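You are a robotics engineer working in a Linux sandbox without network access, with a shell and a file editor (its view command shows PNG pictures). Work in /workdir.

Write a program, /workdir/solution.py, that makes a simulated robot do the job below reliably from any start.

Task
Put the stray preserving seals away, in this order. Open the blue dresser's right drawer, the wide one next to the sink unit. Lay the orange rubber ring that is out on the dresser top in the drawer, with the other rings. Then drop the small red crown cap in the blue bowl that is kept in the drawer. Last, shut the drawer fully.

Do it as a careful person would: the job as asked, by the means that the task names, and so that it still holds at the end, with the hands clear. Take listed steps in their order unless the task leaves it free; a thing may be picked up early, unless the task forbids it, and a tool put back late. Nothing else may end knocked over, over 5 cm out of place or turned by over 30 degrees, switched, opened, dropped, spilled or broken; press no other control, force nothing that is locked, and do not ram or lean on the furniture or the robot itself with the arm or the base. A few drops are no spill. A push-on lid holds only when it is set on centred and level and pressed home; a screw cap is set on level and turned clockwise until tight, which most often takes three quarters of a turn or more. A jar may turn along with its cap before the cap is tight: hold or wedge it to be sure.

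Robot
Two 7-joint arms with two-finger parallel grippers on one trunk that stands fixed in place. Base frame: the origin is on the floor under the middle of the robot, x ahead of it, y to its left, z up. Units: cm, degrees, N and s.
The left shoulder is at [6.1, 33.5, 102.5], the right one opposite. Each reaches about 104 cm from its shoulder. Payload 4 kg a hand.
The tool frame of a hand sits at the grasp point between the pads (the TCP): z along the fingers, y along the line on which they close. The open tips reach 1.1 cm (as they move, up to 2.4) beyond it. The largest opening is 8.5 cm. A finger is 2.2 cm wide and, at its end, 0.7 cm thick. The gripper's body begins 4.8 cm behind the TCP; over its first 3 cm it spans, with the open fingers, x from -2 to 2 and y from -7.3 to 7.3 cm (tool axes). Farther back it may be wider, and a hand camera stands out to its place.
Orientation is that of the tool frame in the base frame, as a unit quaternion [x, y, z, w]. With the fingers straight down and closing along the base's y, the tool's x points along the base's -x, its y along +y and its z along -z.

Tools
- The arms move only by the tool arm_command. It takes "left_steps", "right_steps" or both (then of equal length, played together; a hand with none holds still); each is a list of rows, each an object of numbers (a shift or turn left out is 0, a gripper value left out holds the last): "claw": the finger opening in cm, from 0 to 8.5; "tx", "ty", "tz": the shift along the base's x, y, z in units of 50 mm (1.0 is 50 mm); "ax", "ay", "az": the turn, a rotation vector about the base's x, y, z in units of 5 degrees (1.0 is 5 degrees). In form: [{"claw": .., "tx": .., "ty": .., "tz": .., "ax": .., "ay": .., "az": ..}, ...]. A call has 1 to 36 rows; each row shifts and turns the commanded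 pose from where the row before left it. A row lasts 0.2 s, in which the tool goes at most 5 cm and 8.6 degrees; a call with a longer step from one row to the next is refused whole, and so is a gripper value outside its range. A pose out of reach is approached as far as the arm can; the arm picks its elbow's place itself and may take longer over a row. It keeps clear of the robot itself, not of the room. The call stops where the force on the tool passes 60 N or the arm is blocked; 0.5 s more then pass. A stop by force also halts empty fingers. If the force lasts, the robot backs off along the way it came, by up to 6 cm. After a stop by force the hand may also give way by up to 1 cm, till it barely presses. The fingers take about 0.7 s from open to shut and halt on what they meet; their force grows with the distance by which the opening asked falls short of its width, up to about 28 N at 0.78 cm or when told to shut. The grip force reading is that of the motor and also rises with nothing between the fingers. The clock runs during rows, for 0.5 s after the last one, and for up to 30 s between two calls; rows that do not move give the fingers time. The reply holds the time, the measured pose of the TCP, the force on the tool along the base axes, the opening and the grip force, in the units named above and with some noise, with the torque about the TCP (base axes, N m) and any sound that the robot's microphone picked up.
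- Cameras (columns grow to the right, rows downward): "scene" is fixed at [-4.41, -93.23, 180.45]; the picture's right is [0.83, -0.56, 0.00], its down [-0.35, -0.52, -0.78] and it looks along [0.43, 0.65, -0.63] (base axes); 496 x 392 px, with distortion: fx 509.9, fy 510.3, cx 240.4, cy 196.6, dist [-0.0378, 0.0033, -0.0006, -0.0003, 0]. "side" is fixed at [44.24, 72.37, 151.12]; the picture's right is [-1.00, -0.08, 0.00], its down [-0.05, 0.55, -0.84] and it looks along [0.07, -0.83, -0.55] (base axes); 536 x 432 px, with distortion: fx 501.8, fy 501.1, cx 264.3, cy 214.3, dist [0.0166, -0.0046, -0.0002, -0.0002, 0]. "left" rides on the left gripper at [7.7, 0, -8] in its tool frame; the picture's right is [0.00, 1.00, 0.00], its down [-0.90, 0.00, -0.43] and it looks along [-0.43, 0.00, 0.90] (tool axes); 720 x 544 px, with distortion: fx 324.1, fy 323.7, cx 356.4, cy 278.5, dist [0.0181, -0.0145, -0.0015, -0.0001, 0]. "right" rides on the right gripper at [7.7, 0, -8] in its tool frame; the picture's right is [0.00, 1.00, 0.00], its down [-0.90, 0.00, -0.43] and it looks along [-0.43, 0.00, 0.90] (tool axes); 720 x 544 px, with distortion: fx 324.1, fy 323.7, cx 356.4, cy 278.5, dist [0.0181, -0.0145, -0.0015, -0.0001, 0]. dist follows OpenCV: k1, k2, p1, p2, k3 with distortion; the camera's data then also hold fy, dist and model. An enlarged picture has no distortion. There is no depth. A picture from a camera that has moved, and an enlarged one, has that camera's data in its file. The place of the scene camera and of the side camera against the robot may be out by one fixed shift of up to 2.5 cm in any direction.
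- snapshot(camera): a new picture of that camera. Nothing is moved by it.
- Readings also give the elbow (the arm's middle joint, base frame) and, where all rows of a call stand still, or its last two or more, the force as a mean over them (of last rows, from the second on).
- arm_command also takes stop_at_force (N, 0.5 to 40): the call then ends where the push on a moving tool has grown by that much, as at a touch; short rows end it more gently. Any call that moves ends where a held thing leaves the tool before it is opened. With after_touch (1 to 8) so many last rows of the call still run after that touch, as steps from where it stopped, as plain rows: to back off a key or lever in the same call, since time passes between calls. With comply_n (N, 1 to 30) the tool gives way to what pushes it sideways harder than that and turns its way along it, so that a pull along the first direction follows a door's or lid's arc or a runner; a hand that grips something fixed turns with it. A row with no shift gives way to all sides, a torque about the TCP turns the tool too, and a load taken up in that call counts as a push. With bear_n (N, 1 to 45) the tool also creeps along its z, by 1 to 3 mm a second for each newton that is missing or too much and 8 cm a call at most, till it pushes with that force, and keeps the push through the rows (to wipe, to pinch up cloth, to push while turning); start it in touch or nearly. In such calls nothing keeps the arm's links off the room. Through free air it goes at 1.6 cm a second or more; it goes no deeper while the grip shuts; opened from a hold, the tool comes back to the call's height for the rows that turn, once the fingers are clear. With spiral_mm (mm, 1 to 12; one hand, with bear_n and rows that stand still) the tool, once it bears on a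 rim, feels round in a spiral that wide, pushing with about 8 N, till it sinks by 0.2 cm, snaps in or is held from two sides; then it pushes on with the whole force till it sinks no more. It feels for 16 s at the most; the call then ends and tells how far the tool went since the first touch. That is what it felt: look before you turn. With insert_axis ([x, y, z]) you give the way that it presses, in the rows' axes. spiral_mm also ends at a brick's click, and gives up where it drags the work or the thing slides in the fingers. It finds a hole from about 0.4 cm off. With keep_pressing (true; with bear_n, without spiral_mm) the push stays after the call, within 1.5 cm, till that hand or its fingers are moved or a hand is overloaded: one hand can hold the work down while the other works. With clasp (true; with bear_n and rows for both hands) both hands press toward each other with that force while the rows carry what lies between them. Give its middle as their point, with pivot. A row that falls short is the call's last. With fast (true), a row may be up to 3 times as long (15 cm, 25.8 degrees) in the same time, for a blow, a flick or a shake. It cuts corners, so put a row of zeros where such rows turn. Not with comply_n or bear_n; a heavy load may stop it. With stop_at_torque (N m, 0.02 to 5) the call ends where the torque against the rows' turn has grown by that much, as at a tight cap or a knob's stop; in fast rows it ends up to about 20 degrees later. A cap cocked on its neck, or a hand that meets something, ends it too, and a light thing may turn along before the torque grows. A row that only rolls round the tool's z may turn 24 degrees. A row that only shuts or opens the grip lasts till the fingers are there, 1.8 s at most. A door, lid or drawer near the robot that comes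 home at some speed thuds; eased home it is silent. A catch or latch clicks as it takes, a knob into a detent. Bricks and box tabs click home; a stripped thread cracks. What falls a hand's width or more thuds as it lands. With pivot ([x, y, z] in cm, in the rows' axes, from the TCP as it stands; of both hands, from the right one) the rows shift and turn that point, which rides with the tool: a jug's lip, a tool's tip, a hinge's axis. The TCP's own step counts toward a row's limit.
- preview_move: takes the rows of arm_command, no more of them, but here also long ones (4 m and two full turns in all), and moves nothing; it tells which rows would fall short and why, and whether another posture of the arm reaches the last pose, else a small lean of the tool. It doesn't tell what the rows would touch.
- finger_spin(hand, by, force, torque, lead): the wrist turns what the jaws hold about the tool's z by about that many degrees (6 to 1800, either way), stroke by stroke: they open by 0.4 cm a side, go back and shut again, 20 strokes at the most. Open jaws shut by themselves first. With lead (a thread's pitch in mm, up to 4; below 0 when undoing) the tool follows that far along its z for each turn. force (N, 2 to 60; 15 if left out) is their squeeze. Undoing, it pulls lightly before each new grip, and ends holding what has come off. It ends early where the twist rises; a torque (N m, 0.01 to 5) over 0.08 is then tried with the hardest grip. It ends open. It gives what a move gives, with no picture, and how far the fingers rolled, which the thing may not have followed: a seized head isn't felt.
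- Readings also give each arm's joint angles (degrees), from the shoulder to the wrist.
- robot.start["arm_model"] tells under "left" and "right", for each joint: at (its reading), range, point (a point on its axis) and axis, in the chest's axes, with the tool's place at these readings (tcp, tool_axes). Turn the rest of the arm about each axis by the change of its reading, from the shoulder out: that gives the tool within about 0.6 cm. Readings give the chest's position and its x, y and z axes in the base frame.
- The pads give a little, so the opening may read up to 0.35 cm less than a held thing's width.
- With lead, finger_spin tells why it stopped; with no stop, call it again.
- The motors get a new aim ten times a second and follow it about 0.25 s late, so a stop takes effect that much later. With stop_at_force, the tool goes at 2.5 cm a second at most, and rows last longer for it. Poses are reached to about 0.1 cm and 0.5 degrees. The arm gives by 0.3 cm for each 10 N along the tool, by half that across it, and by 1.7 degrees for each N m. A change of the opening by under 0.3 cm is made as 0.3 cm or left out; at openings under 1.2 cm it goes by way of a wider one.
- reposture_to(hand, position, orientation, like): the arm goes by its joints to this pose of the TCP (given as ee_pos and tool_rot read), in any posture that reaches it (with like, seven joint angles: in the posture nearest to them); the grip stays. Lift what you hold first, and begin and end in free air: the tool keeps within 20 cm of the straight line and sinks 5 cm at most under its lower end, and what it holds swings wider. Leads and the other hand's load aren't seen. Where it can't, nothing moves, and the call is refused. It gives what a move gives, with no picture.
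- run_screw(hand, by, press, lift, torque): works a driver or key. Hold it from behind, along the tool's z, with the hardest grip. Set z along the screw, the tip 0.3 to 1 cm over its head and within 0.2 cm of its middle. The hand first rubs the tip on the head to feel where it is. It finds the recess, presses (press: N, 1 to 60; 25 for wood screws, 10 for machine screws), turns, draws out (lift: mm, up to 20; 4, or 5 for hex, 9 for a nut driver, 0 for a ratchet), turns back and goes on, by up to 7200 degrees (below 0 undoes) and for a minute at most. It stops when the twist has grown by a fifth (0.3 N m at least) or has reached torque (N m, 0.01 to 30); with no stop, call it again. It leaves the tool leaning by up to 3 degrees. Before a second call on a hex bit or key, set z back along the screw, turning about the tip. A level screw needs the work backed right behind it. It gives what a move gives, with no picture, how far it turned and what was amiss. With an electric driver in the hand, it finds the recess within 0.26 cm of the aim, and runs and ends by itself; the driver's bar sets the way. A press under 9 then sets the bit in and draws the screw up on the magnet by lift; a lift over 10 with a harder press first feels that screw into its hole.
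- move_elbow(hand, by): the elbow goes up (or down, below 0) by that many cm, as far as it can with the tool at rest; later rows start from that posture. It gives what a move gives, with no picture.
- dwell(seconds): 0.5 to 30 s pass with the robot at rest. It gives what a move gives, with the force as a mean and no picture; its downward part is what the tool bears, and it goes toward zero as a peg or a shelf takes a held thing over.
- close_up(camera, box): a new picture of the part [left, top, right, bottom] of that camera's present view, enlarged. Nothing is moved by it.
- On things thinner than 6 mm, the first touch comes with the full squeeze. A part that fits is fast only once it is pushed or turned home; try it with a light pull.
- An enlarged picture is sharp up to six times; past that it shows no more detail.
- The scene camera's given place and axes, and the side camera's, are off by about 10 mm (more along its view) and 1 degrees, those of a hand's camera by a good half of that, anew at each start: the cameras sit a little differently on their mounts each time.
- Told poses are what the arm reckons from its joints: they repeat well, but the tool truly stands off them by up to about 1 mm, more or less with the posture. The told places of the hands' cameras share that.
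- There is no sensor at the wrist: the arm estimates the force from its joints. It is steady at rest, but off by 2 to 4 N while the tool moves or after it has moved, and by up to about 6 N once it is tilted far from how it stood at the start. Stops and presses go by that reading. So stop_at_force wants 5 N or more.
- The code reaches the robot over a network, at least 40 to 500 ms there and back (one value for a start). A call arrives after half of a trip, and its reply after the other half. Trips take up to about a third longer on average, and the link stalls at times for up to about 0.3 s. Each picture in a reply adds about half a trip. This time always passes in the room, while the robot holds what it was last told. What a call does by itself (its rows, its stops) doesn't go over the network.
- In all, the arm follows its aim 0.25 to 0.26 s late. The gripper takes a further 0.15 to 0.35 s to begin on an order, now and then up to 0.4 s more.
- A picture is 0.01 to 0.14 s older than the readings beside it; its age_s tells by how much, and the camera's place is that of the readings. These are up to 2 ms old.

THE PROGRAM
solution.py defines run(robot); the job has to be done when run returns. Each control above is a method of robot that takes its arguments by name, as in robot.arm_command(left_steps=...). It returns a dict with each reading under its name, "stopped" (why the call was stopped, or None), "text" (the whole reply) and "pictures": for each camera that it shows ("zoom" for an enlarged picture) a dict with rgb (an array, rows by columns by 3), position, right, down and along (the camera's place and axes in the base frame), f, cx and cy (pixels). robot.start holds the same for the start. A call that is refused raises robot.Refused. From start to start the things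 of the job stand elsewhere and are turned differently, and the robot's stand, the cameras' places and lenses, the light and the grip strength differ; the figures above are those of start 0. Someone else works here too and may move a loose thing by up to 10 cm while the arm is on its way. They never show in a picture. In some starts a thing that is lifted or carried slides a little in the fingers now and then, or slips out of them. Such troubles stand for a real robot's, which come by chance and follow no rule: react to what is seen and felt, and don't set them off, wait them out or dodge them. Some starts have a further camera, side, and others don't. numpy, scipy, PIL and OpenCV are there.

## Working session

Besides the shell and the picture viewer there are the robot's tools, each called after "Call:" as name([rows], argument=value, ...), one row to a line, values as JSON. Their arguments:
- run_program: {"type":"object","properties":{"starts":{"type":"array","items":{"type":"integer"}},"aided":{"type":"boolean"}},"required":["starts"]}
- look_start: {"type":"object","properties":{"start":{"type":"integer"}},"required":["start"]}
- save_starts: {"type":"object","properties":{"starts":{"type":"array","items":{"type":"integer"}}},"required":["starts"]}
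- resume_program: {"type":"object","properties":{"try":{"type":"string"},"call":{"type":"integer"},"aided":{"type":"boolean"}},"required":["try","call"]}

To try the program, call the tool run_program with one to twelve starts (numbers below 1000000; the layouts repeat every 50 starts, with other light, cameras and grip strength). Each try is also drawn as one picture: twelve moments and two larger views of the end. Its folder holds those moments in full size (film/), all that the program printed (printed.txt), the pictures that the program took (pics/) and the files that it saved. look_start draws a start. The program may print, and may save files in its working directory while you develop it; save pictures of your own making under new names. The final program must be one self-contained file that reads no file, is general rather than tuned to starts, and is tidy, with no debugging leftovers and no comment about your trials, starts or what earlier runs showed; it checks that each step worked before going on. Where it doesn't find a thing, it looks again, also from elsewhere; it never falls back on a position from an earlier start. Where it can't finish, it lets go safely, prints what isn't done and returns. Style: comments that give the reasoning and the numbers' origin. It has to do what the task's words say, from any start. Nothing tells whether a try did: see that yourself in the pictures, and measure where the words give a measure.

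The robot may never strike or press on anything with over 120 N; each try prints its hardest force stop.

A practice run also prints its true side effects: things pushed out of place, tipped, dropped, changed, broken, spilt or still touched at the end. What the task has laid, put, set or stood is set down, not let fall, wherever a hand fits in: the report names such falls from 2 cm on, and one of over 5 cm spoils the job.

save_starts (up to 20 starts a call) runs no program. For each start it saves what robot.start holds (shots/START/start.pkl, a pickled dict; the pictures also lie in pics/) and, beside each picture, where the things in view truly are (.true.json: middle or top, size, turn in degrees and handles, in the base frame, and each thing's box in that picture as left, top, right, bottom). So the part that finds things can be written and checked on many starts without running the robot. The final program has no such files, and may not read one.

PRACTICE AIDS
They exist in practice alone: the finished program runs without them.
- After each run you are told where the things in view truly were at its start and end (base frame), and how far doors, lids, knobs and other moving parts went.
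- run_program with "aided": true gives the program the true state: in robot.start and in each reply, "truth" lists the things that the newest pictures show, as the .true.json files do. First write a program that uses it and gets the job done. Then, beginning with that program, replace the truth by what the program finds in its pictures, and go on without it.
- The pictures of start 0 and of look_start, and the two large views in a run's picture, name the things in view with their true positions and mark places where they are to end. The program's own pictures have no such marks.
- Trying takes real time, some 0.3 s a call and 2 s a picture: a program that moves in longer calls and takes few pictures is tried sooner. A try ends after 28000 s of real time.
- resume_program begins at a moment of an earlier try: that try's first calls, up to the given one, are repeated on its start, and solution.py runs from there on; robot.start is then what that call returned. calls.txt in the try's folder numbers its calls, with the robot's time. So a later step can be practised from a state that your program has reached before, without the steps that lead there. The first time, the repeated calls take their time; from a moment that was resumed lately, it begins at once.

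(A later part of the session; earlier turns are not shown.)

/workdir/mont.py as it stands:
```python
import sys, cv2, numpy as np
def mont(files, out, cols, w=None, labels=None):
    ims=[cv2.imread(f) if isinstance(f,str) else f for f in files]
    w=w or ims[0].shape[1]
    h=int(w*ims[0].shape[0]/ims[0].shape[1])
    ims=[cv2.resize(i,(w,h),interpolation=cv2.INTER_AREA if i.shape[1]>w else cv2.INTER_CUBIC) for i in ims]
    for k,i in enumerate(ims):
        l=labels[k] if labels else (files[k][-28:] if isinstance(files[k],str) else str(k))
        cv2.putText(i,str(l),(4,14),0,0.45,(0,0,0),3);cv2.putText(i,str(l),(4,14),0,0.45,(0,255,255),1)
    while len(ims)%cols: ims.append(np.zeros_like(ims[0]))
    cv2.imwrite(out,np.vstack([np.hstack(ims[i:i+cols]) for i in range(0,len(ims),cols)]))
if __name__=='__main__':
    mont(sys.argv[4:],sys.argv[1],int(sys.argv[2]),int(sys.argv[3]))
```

View /workdir/v/m1.png

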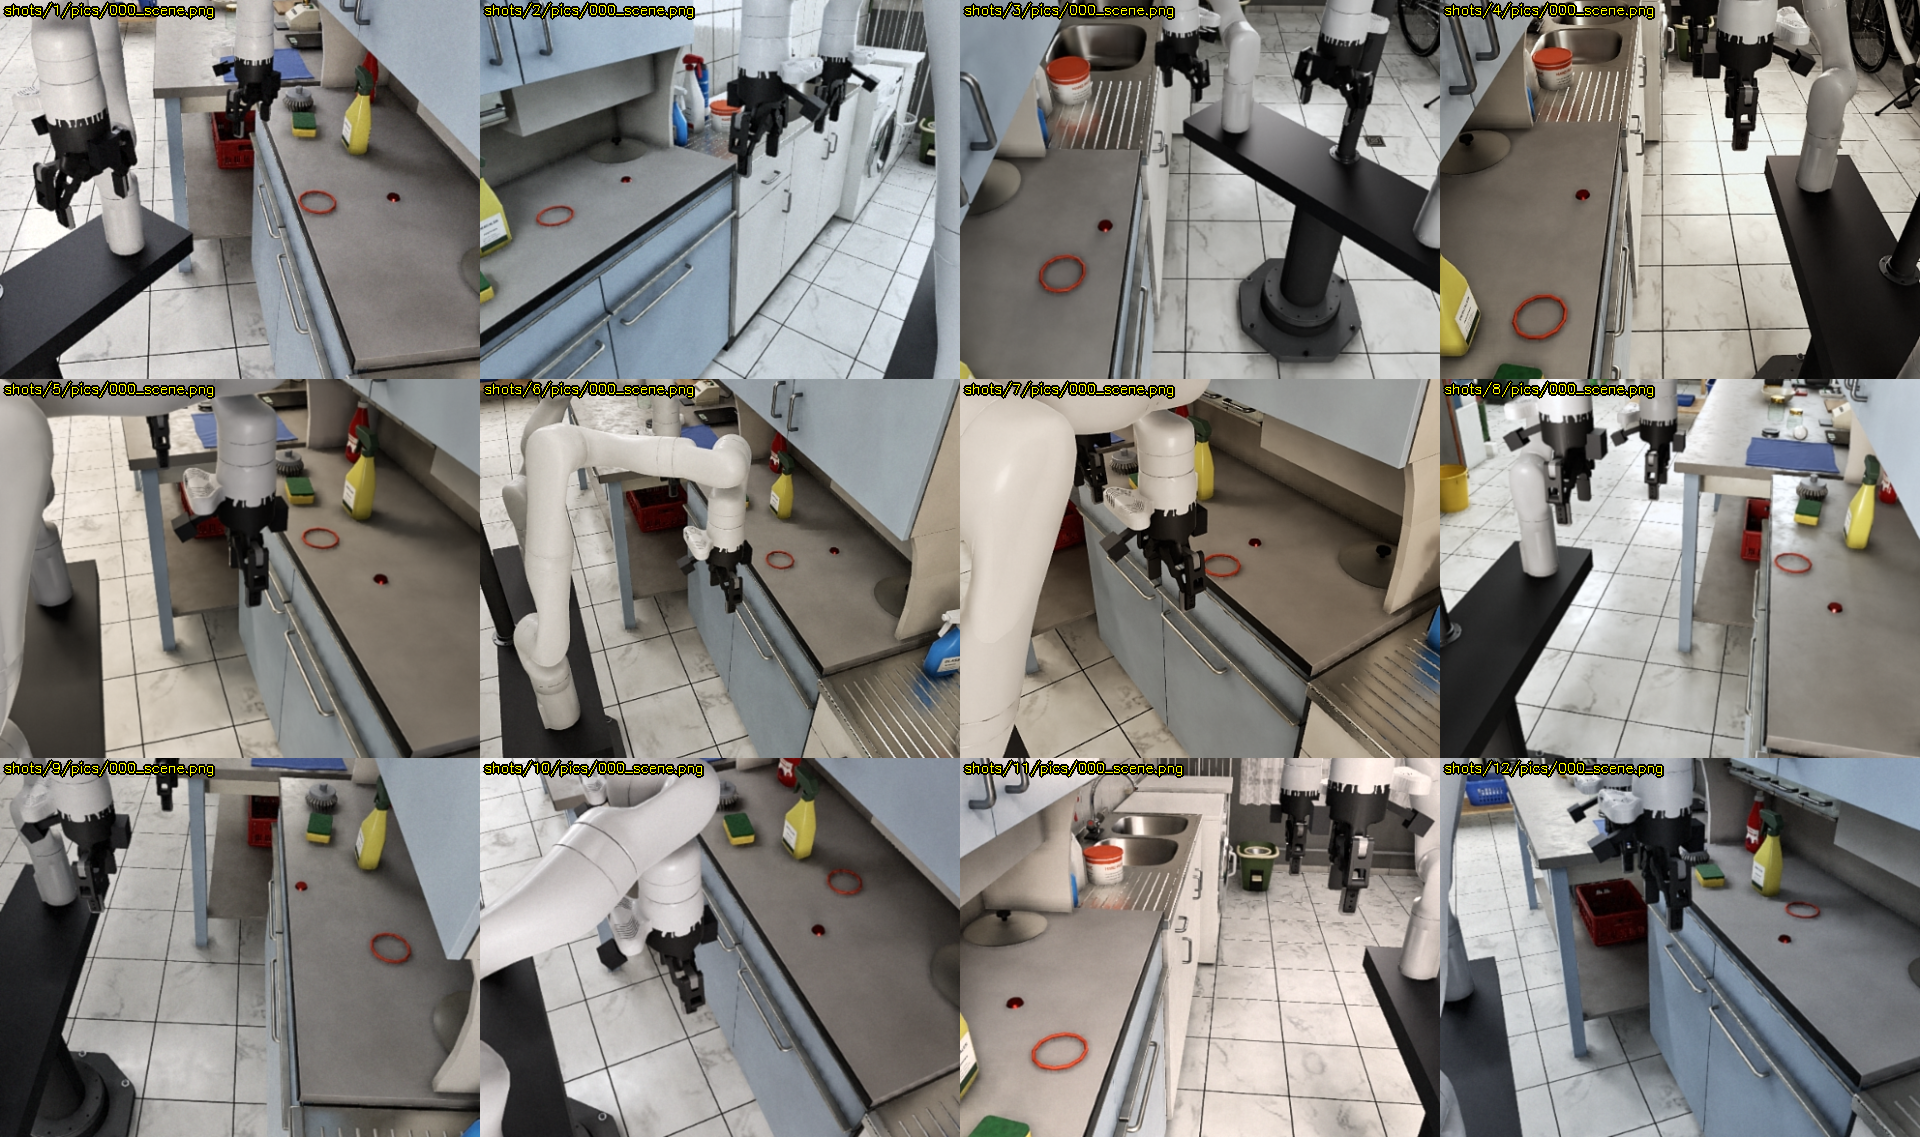

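View /workdir/v/m2.png

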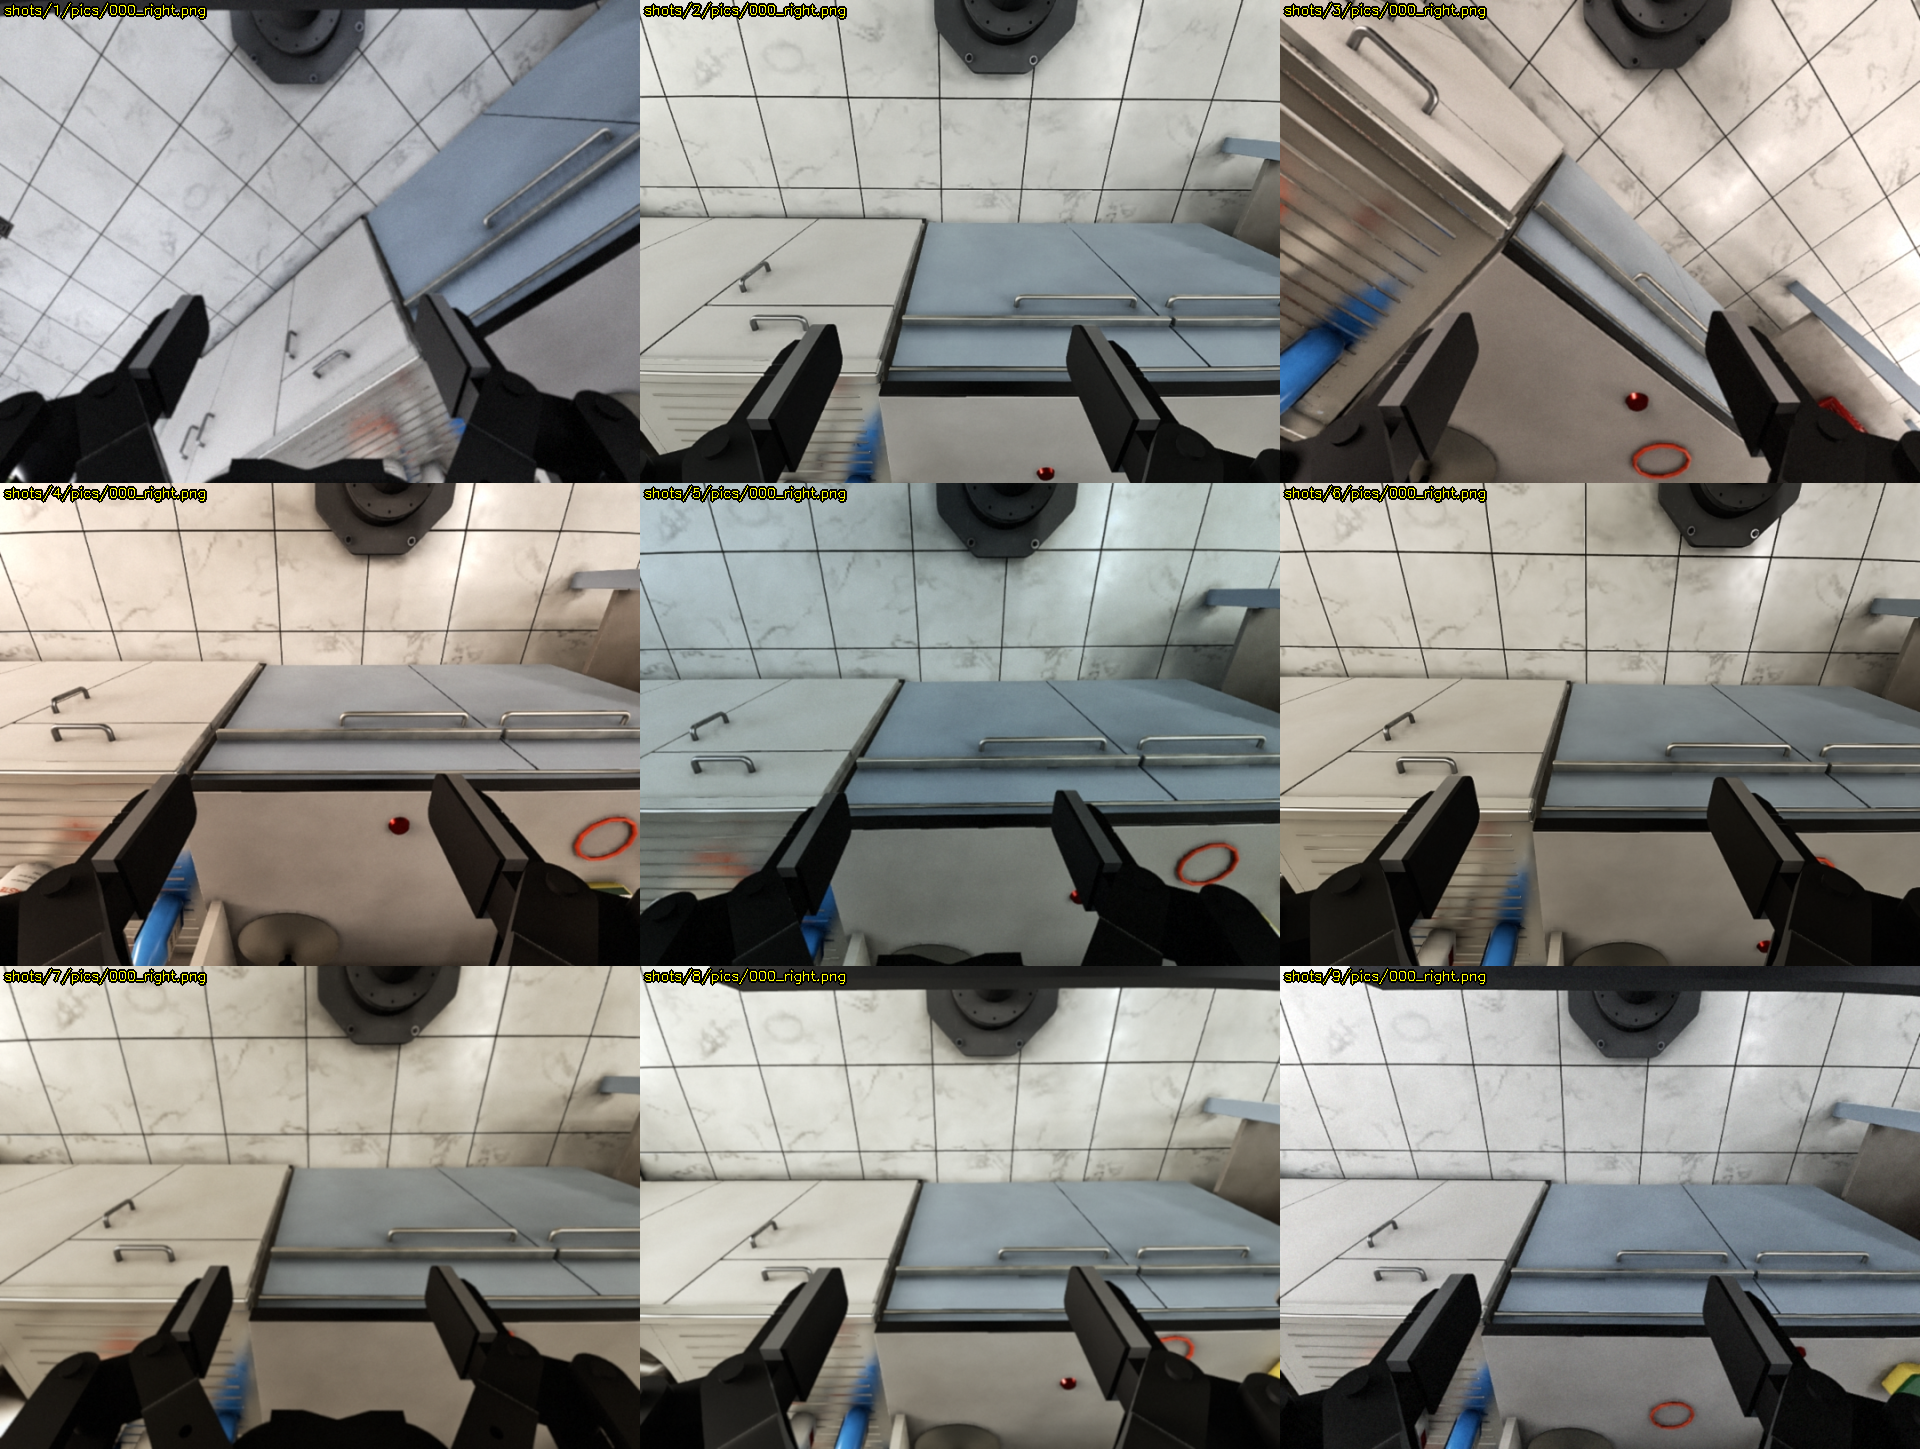

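Call:
save_starts(starts=[20,21,22,23,24,25,26,27,28,29,30,31,32,33,34,35,36,37,38,39])

```text
shots/20: start.pkl, pics/000_scene.true.json, pics/000_right.true.json, pics/000_left.true.json, pics/000_side.true.json
shots/21: start.pkl, pics/000_scene.true.json, pics/000_right.true.json, pics/000_left.true.json, pics/000_side.true.json
shots/22: start.pkl, pics/000_scene.true.json, pics/000_right.true.json, pics/000_left.true.json, pics/000_side.true.json
shots/23: start.pkl, pics/000_scene.true.json, pics/000_right.true.json, pics/000_left.true.json, pics/000_side.true.json
shots/24: start.pkl, pics/000_scene.true.json, pics/000_right.true.json, pics/000_left.true.json, pics/000_side.true.json
shots/25: start.pkl, pics/000_scene.true.json, pics/000_right.true.json, pics/000_left.true.json, pics/000_side.true.json
shots/26: start.pkl, pics/000_scene.true.json, pics/000_right.true.json, pics/000_left.true.json, pics/000_side.true.json
shots/27: start.pkl, pics/000_scene.true.json, pics/000_right.true.json, pics/000_left.true.json, pics/000_side.true.json
shots/28: start.pkl, pics/000_scene.true.json, pics/000_right.true.json, pics/000_left.true.json, pics/000_side.true.json
shots/29: start.pkl, pics/000_scene.true.json, pics/000_right.true.json, pics/000_left.true.json, pics/000_side.true.json
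shots/30: start.pkl, pics/000_scene.true.json, pics/000_right.true.json, pics/000_left.true.json, pics/000_side.true.json
shots/31: start.pkl, pics/000_scene.true.json, pics/000_right.true.json, pics/000_left.true.json, pics/000_side.true.json
shots/32: start.pkl, pics/000_scene.true.json, pics/000_right.true.json, pics/000_left.true.json, pics/000_side.true.json
shots/33: start.pkl, pics/000_scene.true.json, pics/000_right.true.json, pics/000_left.true.json, pics/000_side.true.json
shots/34: start.pkl, pics/000_scene.true.json, pics/000_right.true.json, pics/000_left.true.json, pics/000_side.true.json
shots/35: start.pkl, pics/000_scene.true.json, pics/000_right.true.json, pics/000_left.true.json, pics/000_side.true.json
shots/36: start.pkl, pics/000_scene.true.json, pics/000_right.true.json, pics/000_left.true.json, pics/000_side.true.json
shots/37: start.pkl, pics/000_scene.true.json, pics/000_right.true.json, pics/000_left.true.json, pics/000_side.true.json
shots/38: start.pkl, pics/000_scene.true.json, pics/000_right.true.json, pics/000_left.true.json, pics/000_side.true.json
shots/39: start.pkl, pics/000_scene.true.json, pics/000_right.true.json, pics/000_left.true.json, pics/000_side.true.json
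```

Call:
save_starts(starts=[40,41,42,43,44,45,46,47,48,49,50,51,53])

```text
shots/40: start.pkl, pics/000_scene.true.json, pics/000_right.true.json, pics/000_left.true.json, pics/000_side.true.json
shots/41: start.pkl, pics/000_scene.true.json, pics/000_right.true.json, pics/000_left.true.json, pics/000_side.true.json
shots/42: start.pkl, pics/000_scene.true.json, pics/000_right.true.json, pics/000_left.true.json, pics/000_side.true.json
shots/43: start.pkl, pics/000_scene.true.json, pics/000_right.true.json, pics/000_left.true.json, pics/000_side.true.json
shots/44: start.pkl, pics/000_scene.true.json, pics/000_right.true.json, pics/000_left.true.json, pics/000_side.true.json
shots/45: start.pkl, pics/000_scene.true.json, pics/000_right.true.json, pics/000_left.true.json, pics/000_side.true.json
shots/46: start.pkl, pics/000_scene.true.json, pics/000_right.true.json, pics/000_left.true.json, pics/000_side.true.json
shots/47: start.pkl, pics/000_scene.true.json, pics/000_right.true.json, pics/000_left.true.json, pics/000_side.true.json
shots/48: start.pkl, pics/000_scene.true.json, pics/000_right.true.json, pics/000_left.true.json, pics/000_side.true.json
shots/49: start.pkl, pics/000_scene.true.json, pics/000_right.true.json, pics/000_left.true.json, pics/000_side.true.json
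shots/50: start.pkl, pics/000_scene.true.json, pics/000_right.true.json, pics/000_left.true.json, pics/000_side.true.json
shots/51: start.pkl, pics/000_scene.true.json, pics/000_right.true.json, pics/000_left.true.json, pics/000_side.true.json
shots/53: start.pkl, pics/000_scene.true.json, pics/000_right.true.json, pics/000_left.true.json, pics/000_side.true.json
```

```bash
cd /workdir; cat > tab.py <<'E'
import pickle, json, glob, sys, os, numpy as np
def truth(s):
    th={}
    for f in glob.glob(f'shots/{s}/pics/*.true.json'):
        for t in json.load(open(f))['things']:
            th[t['name']]=t
    return th
if __name__=='__main__':
  for s in sorted(int(x) for x in os.listdir('shots')):
    d=pickle.load(open(f'shots/{s}/start.pkl','rb'))
    th=truth(s)
    dr=th['dresser right drawer']; h=np.array(dr['handles'][0]); a=-np.array(dr['axis']); a/=np.linalg.norm(a); l=np.array([-a[1],a[0],0])
    f=lambda p:np.round([(np.array(p)-h)@a,(np.array(p)-h)@l],1).tolist()
    print(s,len(d['pictures']),'h',h[:2],'yaw',round(np.degrees(np.arctan2(a[1],a[0]))),'rob',f([0,0,0]),'L',f(d['left_ee_pos']),d['left_ee_pos'][2],'R',f(d['right_ee_pos']),d['right_ee_pos'][2],'ring',f(th['rubber jar ring']['centre']),'cap',f(th['red crown cap']['centre']),th['red crown cap']['tilt'],[ (n[:8],f(t['centre'])) for n,t in th.items() if n not in('dresser right drawer','rubber jar ring','red crown cap') and 'trig' not in n], np.round(d['left_tool_rot'],1), np.round(d['right_tool_rot'],1))
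E
python3 tab.py
```

```text
0 4 h [63.  -9.2] yaw 0 rob [-63.0, 9.2] L [-19.5, 23.9] 114.27 R [-29.1, -7.1] 117.72 ring [24.3, 18.0] cap [14.6, 6.5] 0 [] [0. 1. 0. 0.] [0. 1. 0. 0.]
1 4 h [51.  45.2] yaw 45 rob [-68.0, 4.1] L [-10.2, 16.1] 109.99 R [-37.5, -17.9] 116.38 ring [5.4, 15.1] cap [23.8, 14.9] 0 [('descaler', [21.9, 39.7])] [ 0.  1.  0. -0.] [0. 1. 0. 0.]
2 4 h [73.   0.8] yaw 0 rob [-73.0, -0.8] L [-30.4, 16.6] 115.1 R [-29.8, -16.3] 111.57 ring [20.6, 23.2] cap [20.0, -0.2] 0 [] [0. 1. 0. 0.] [0. 1. 0. 0.]
3 4 h [66.4 -8.6] yaw -45 rob [-53.0, -40.9] L [-36.9, -6.8] 115.09 R [-9.9, -25.0] 107.77 ring [12.3, 11.3] cap [5.9, -1.3] 0 [('glass cl', [29.8, -35.8])] [ 0.  1. -0.  0.] [0. 1. 0. 0.]
4 4 h [ 58.  -14.1] yaw 0 rob [-58.0, 14.1] L [-21.6, 23.4] 117.56 R [-17.8, -8.3] 113.97 ring [9.8, 35.8] cap [6.9, 4.1] 0 [] [0. 1. 0. 0.] [0. 1. 0. 0.]
5 4 h [63.  -9.1] yaw 0 rob [-63.0, 9.1] L [-28.3, 23.5] 117.37 R [-20.6, -8.5] 111.0 ring [8.3, 29.4] cap [15.1, 11.4] 0 [] [ 0.  1. -0.  0.] [ 0.  1.  0. -0.]
6 4 h [ 68.  -24.1] yaw 0 rob [-68.0, 24.1] L [-22.1, 26.4] 114.7 R [-23.6, -19.0] 112.93 ring [9.7, 14.5] cap [28.7, 13.3] 0 [] [ 0.  1.  0. -0.] [0. 1. 0. 0.]
7 4 h [63.  -4.2] yaw 0 rob [-63.0, 4.2] L [-19.3, 18.7] 110.43 R [-22.3, -17.2] 110.04 ring [5.7, 6.6] cap [18.5, 9.9] 0 [] [0. 1. 0. 0.] [0. 1. 0. 0.]
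8 4 h [68.   0.8] yaw 0 rob [-68.0, -0.8] L [-25.1, 15.8] 109.22 R [-32.4, -13.1] 117.22 ring [5.9, 24.5] cap [14.2, 8.1] 0 [] [0. 1. 0. 0.] [0. 1. 0. 0.]
9 4 h [68.  -4.2] yaw 0 rob [-68.0, 4.2] L [-25.9, 22.6] 115.7 R [-32.4, -8.0] 117.02 ring [22.6, 7.6] cap [4.2, 27.3] 0 [] [0. 1. 0. 0.] [0. 1. 0. 0.]
10 4 h [ 68.  -14.1] yaw 0 rob [-68.0, 14.1] L [-23.7, 26.6] 112.97 R [-28.1, -8.7] 116.9 ring [27.0, 23.1] cap [12.6, 11.6] 0 [] [-0.  1.  0.  0.] [-0.  1.  0.  0.]
11 4 h [73.  -4.2] yaw 0 rob [-73.0, 4.2] L [-31.9, 24.8] 115.85 R [-28.9, -8.9] 109.2 ring [9.1, 29.6] cap [21.8, 17.3] 0 [] [0. 1. 0. 0.] [0. 1. 0. 0.]
12 4 h [68.  -9.2] yaw 0 rob [-68.0, 9.2] L [-23.5, 21.0] 110.76 R [-26.4, -10.5] 114.94 ring [24.9, 25.1] cap [12.5, 13.8] 0 [] [0. 1. 0. 0.] [0. 1. 0. 0.]
13 4 h [58.  -4.1] yaw 0 rob [-58.0, 4.1] L [-15.8, 22.5] 115.71 R [-14.2, -9.8] 108.12 ring [4.2, 29.2] cap [20.7, 14.7] 0 [] [0. 1. 0. 0.] [0. 1. 0. 0.]
14 4 h [63.  -4.2] yaw 0 rob [-63.0, 4.2] L [-27.2, 15.9] 117.81 R [-22.3, -17.2] 115.02 ring [14.3, 10.6] cap [17.0, -0.8] 0 [] [0. 1. 0. 0.] [0. 1. 0. 0.]
15 4 h [68.  -9.2] yaw 0 rob [-68.0, 9.2] L [-23.2, 19.0] 113.07 R [-22.1, -19.8] 109.32 ring [11.2, -1.3] cap [22.9, 16.5] 0 [] [-0.  1.  0.  0.] [0. 1. 0. 0.]
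16 4 h [53.   0.9] yaw 0 rob [-53.0, -0.9] L [-12.2, 20.2] 116.3 R [-17.3, -12.9] 116.09 ring [28.9, 26.5] cap [20.6, 6.3] 0 [('descaler', [22.0, 39.7])] [0. 1. 0. 0.] [ 0.  1. -0.  0.]
17 4 h [63.   0.8] yaw 0 rob [-63.0, -0.8] L [-20.2, 16.1] 111.45 R [-28.0, -14.6] 117.64 ring [25.5, 9.3] cap [11.9, 13.0] 0 [] [0. 1. 0. 0.] [ 0.  1.  0. -0.]
18 4 h [63.   0.8] yaw 0 rob [-63.0, -0.8] L [-28.4, 14.0] 116.1 R [-19.7, -16.2] 111.83 ring [5.2, 25.2] cap [24.2, 21.1] 0 [] [0. 1. 0. 0.] [0. 1. 0. 0.]
19 4 h [68.  -4.2] yaw 0 rob [-68.0, 4.2] L [-33.1, 18.4] 116.37 R [-32.4, -7.9] 116.61 ring [24.8, 27.0] cap [10.0, 16.7] 0 [] [0. 1. 0. 0.] [ 0.  1. -0.  0.]
20 4 h [58.  -4.1] yaw 0 rob [-58.0, 4.1] L [-16.1, 23.0] 114.55 R [-15.6, -13.7] 111.37 ring [22.4, 27.2] cap [1.8, 6.6] 0 [('descaler', [22.0, 39.7])] [0. 1. 0. 0.] [0. 1. 0. 0.]
21 4 h [68.  -4.2] yaw 0 rob [-68.0, 4.2] L [-25.1, 20.8] 113.83 R [-32.4, -7.7] 118.02 ring [5.6, 34.5] cap [28.3, 21.1] 0 [] [0. 1. 0. 0.] [ 0.  1. -0.  0.]
22 4 h [68.  -4.2] yaw 0 rob [-68.0, 4.2] L [-27.1, 25.2] 116.91 R [-24.6, -11.0] 109.67 ring [15.5, 26.0] cap [19.5, 8.1] 0 [] [0. 1. 0. 0.] [ 0.  1. -0. -0.]
23 4 h [53.  -9.1] yaw 0 rob [-53.0, 9.1] L [-18.4, 24.0] 118.31 R [-12.1, -12.0] 109.84 ring [7.2, 16.7] cap [27.2, 16.0] 0 [] [0. 1. 0. 0.] [0. 1. 0. 0.]
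24 4 h [63.  -9.2] yaw 0 rob [-63.0, 9.2] L [-19.0, 22.8] 110.3 R [-21.5, -10.7] 112.85 ring [5.9, 36.0] cap [11.5, 9.3] 0 [] [0. 1. 0. 0.] [0. 1. 0. 0.]
25 4 h [73.   0.8] yaw 0 rob [-73.0, -0.8] L [-40.1, 17.5] 118.18 R [-31.1, -19.6] 109.36 ring [17.3, 7.8] cap [27.0, 18.4] 0 [] [0. 1. 0. 0.] [0. 1. 0. 0.]
26 4 h [73.   0.8] yaw 0 rob [-73.0, -0.8] L [-31.7, 19.5] 108.02 R [-38.0, -14.6] 117.98 ring [12.7, 10.8] cap [24.3, 7.3] 0 [] [-0.  1. -0.  0.] [0. 1. 0. 0.]
27 4 h [ 68.  -14.2] yaw 0 rob [-68.0, 14.2] L [-32.1, 25.4] 117.46 R [-31.2, -13.4] 115.51 ring [21.6, 23.9] cap [14.6, 13.8] 0 [] [0. 1. 0. 0.] [0. 1. 0. 0.]
28 4 h [58.  -4.1] yaw 0 rob [-58.0, 4.1] L [-22.4, 16.1] 115.65 R [-17.9, -18.5] 113.19 ring [6.6, 20.2] cap [3.8, -1.8] 0 [] [0. 1. 0. 0.] [0. 1. 0. 0.]
29 4 h [63.   0.8] yaw 0 rob [-63.0, -0.8] L [-19.8, 15.0] 110.95 R [-27.6, -13.5] 115.38 ring [23.3, 15.6] cap [12.2, 7.9] 0 [] [0. 1. 0. 0.] [0. 1. 0. 0.]
30 4 h [68.  -4.2] yaw 0 rob [-68.0, 4.2] L [-25.4, 21.5] 115.3 R [-27.8, -18.0] 114.87 ring [27.2, 14.2] cap [13.4, 14.2] 0 [] [0. 1. 0. 0.] [0. 1. 0. 0.]
31 4 h [63.   0.8] yaw 0 rob [-63.0, -0.8] L [-29.6, 16.5] 117.97 R [-28.3, -15.4] 115.92 ring [20.2, 23.4] cap [19.1, 7.8] 0 [] [0. 1. 0. 0.] [0. 1. 0. 0.]
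32 4 h [63.   0.8] yaw 0 rob [-63.0, -0.8] L [-22.7, 21.3] 113.95 R [-18.0, -10.2] 105.45 ring [11.7, 30.2] cap [15.6, 12.9] 0 [] [0. 1. 0. 0.] [0. 1. 0. 0.]
33 4 h [73.  -9.1] yaw 0 rob [-73.0, 9.1] L [-29.8, 24.9] 114.42 R [-33.2, -14.0] 112.11 ring [8.8, 34.2] cap [6.6, 4.8] 0 [] [0. 1. 0. 0.] [0. 1. 0. 0.]
34 4 h [63.  -9.2] yaw 0 rob [-63.0, 9.2] L [-19.2, 23.3] 111.85 R [-21.1, -9.7] 109.2 ring [13.0, 14.7] cap [27.2, 10.6] 0 [] [0. 1. 0. 0.] [0. 1. 0. 0.]
35 4 h [58.  -4.1] yaw 0 rob [-58.0, 4.1] L [-13.8, 16.8] 111.04 R [-16.5, -15.8] 108.54 ring [19.8, 17.7] cap [10.0, 11.2] 0 [('descaler', [22.0, 39.7])] [0. 1. 0. 0.] [0. 1. 0. 0.]
36 4 h [73.   0.8] yaw 0 rob [-73.0, -0.8] L [-37.2, 10.5] 115.08 R [-38.9, -16.8] 117.99 ring [23.8, 9.7] cap [6.4, 0.1] 0 [] [0. 1. 0. 0.] [0. 1. 0. 0.]
37 4 h [58.  15.9] yaw 0 rob [-58.0, -15.9] L [-21.2, 11.7] 116.17 R [-12.6, -23.0] 110.73 ring [26.5, 20.6] cap [29.5, 4.0] 0 [] [0. 1. 0. 0.] [0. 1. 0. 0.]
38 4 h [68.   5.9] yaw 0 rob [-68.0, -5.9] L [-28.0, 16.7] 118.13 R [-32.0, -17.1] 115.84 ring [25.1, 12.1] cap [5.1, 9.0] 0 [] [0. 1. 0. 0.] [0. 1. 0. 0.]
39 4 h [58.  -4.1] yaw 0 rob [-58.0, 4.1] L [-14.8, 19.7] 108.15 R [-15.0, -12.3] 112.33 ring [16.5, 19.8] cap [29.1, -0.2] 0 [('descaler', [22.0, 39.7]), ('sponge', [10.6, 51.1])] [ 0.  1.  0. -0.] [0. 1. 0. 0.]
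40 4 h [68.  -4.2] yaw 0 rob [-68.0, 4.2] L [-33.4, 18.8] 118.42 R [-25.7, -13.8] 108.96 ring [22.8, 4.3] cap [13.6, 27.1] 0 [] [0. 1. 0. 0.] [0. 1. 0. 0.]
41 4 h [54.5 41.6] yaw 45 rob [-68.0, 9.1] L [-6.2, 12.8] 110.34 R [-40.5, -16.5] 112.06 ring [19.0, 24.3] cap [25.0, 5.9] 0 [('descaler', [22.0, 39.8])] [0. 1. 0. 0.] [0. 1. 0. 0.]
42 4 h [ 59.3 -15.6] yaw -45 rob [-53.0, -30.9] L [-29.3, 8.5] 108.18 R [0.4, -20.9] 111.67 ring [6.9, 1.4] cap [5.9, 26.4] 0 [('glass cl', [29.8, -35.8]), ('steel po', [37.1, -13.4]), ('bike cle', [31.9, -48.3])] [0. 1. 0. 0.] [-0.  1.  0.  0.]
43 4 h [65.1  9.8] yaw 45 rob [-53.0, 39.1] L [0.2, 27.9] 108.93 R [-34.8, 6.1] 114.41 ring [29.4, 21.9] cap [6.4, 6.3] 0 [('descaler', [22.1, 39.7]), ('sponge', [10.7, 51.1]), ('mop head', [12.7, 67.1])] [0. 1. 0. 0.] [ 0.  1. -0.  0.]
44 4 h [63.  -4.2] yaw 0 rob [-63.0, 4.2] L [-18.9, 17.3] 107.92 R [-28.4, -10.7] 118.26 ring [10.8, 28.2] cap [26.1, 9.5] 0 [] [0. 1. 0. 0.] [0. 1. 0. 0.]
45 4 h [58.  -4.1] yaw 0 rob [-58.0, 4.1] L [-23.1, 18.1] 115.49 R [-22.0, -7.0] 114.58 ring [8.9, 38.4] cap [25.4, 14.2] 0 [] [0. 1. 0. 0.] [0. 1. 0. 0.]
46 4 h [68.  -9.2] yaw 0 rob [-68.0, 9.2] L [-32.6, 22.1] 116.23 R [-27.7, -12.9] 112.37 ring [13.4, 14.0] cap [20.9, 3.2] 0 [] [0. 1. 0. 0.] [0. 1. 0. 0.]
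47 4 h [63.  -9.1] yaw 0 rob [-63.0, 9.1] L [-19.7, 24.6] 111.09 R [-22.3, -12.2] 115.16 ring [24.1, 27.3] cap [19.8, 5.9] 0 [] [0. 1. 0. 0.] [0. 1. 0. 0.]
48 4 h [51.  45.2] yaw 45 rob [-68.0, 4.1] L [-5.5, 7.4] 107.56 R [-40.6, -21.7] 105.47 ring [11.4, 19.4] cap [20.2, 5.1] 0 [('descaler', [21.9, 39.7])] [ 0.  1. -0.  0.] [0. 1. 0. 0.]
49 4 h [63.  -9.2] yaw 0 rob [-63.0, 9.2] L [-18.1, 19.0] 112.84 R [-23.0, -13.4] 114.52 ring [6.1, 21.0] cap [10.1, 2.0] 0 [] [0. 1. 0. 0.] [0. 1. 0. 0.]
50 4 h [63.  -9.2] yaw 0 rob [-63.0, 9.2] L [-18.7, 21.6] 111.83 R [-29.0, -6.9] 117.84 ring [24.3, 18.0] cap [14.6, 6.5] 0 [] [-0.  1.  0.  0.] [0. 1. 0. 0.]
51 4 h [51.  45.2] yaw 45 rob [-68.0, 4.1] L [2.0, 6.3] 108.16 R [-37.6, -18.1] 111.27 ring [5.4, 15.1] cap [23.8, 14.9] 0 [('descaler', [22.0, 39.8]), ('steel po', [37.0, -13.4])] [-0.  1.  0.  0.] [-0.  1.  0.  0.]
53 4 h [66.4 -8.6] yaw -45 rob [-53.0, -40.9] L [-31.7, -0.1] 109.62 R [-8.7, -28.6] 115.31 ring [12.3, 11.3] cap [5.9, -1.3] 0 [] [0. 1. 0. 0.] [0. 1. 0. 0.]
```

Call:
look_start(start=2)

```text
time: 0.0
left_ee_pos: [42.56, 17.43, 115.1]
left_tool_rot: [0.001, 1.0, 0.0, 0.0]
left_wrist_force: [0.0, 0.0, 0.0]
left_wrist_torque: [0.0, 0.0, 0.0]
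left_opening: 8.51
left_gripper_force: 0.1
left_joint angles: [2.8, 13.3, -27.1, 73.5, 6.0, 94.6, 151.2]
left_elbow: [15.4, 33.1, 143.5]
right_ee_pos: [43.25, -15.53, 111.57]
right_tool_rot: [0.0, 1.0, 0.0, 0.0]
right_wrist_force: [0.0, 0.0, 0.0]
right_wrist_torque: [0.0, 0.0, 0.0]
right_opening: 8.51
right_gripper_force: 0.0
right_joint angles: [0.8, 16.3, -33.7, 77.4, 8.9, 89.0, 146.4]
right_elbow: [17.51, -33.51, 143.0]
chest position: [-0.01, 0.03, 102.46]
chest axes: [[1.0, -0.0004, 0.0], [0.0004, 1.0, 0.0], [0.0, 0.0, 1.0]]
pictures: runs/004_start2/pics/000_scene.png, runs/004_start2/pics/000_right.png, runs/004_start2/pics/000_left.png, runs/004_start2/pics/000_side.png
```

```bash
cd /workdir; python3 mont.py v/m1.png 3 640 shots/{2,16,20,26,37,41,42,43,48}/pics/000_side.png; python3 mont.py v/m2.png 3 640 shots/{13,16,20,26,37,41,42,43,48}/pics/000_scene.png; ls runs runs/*
```

```text
runs:
004_start2

runs/004_start2:
pics
```

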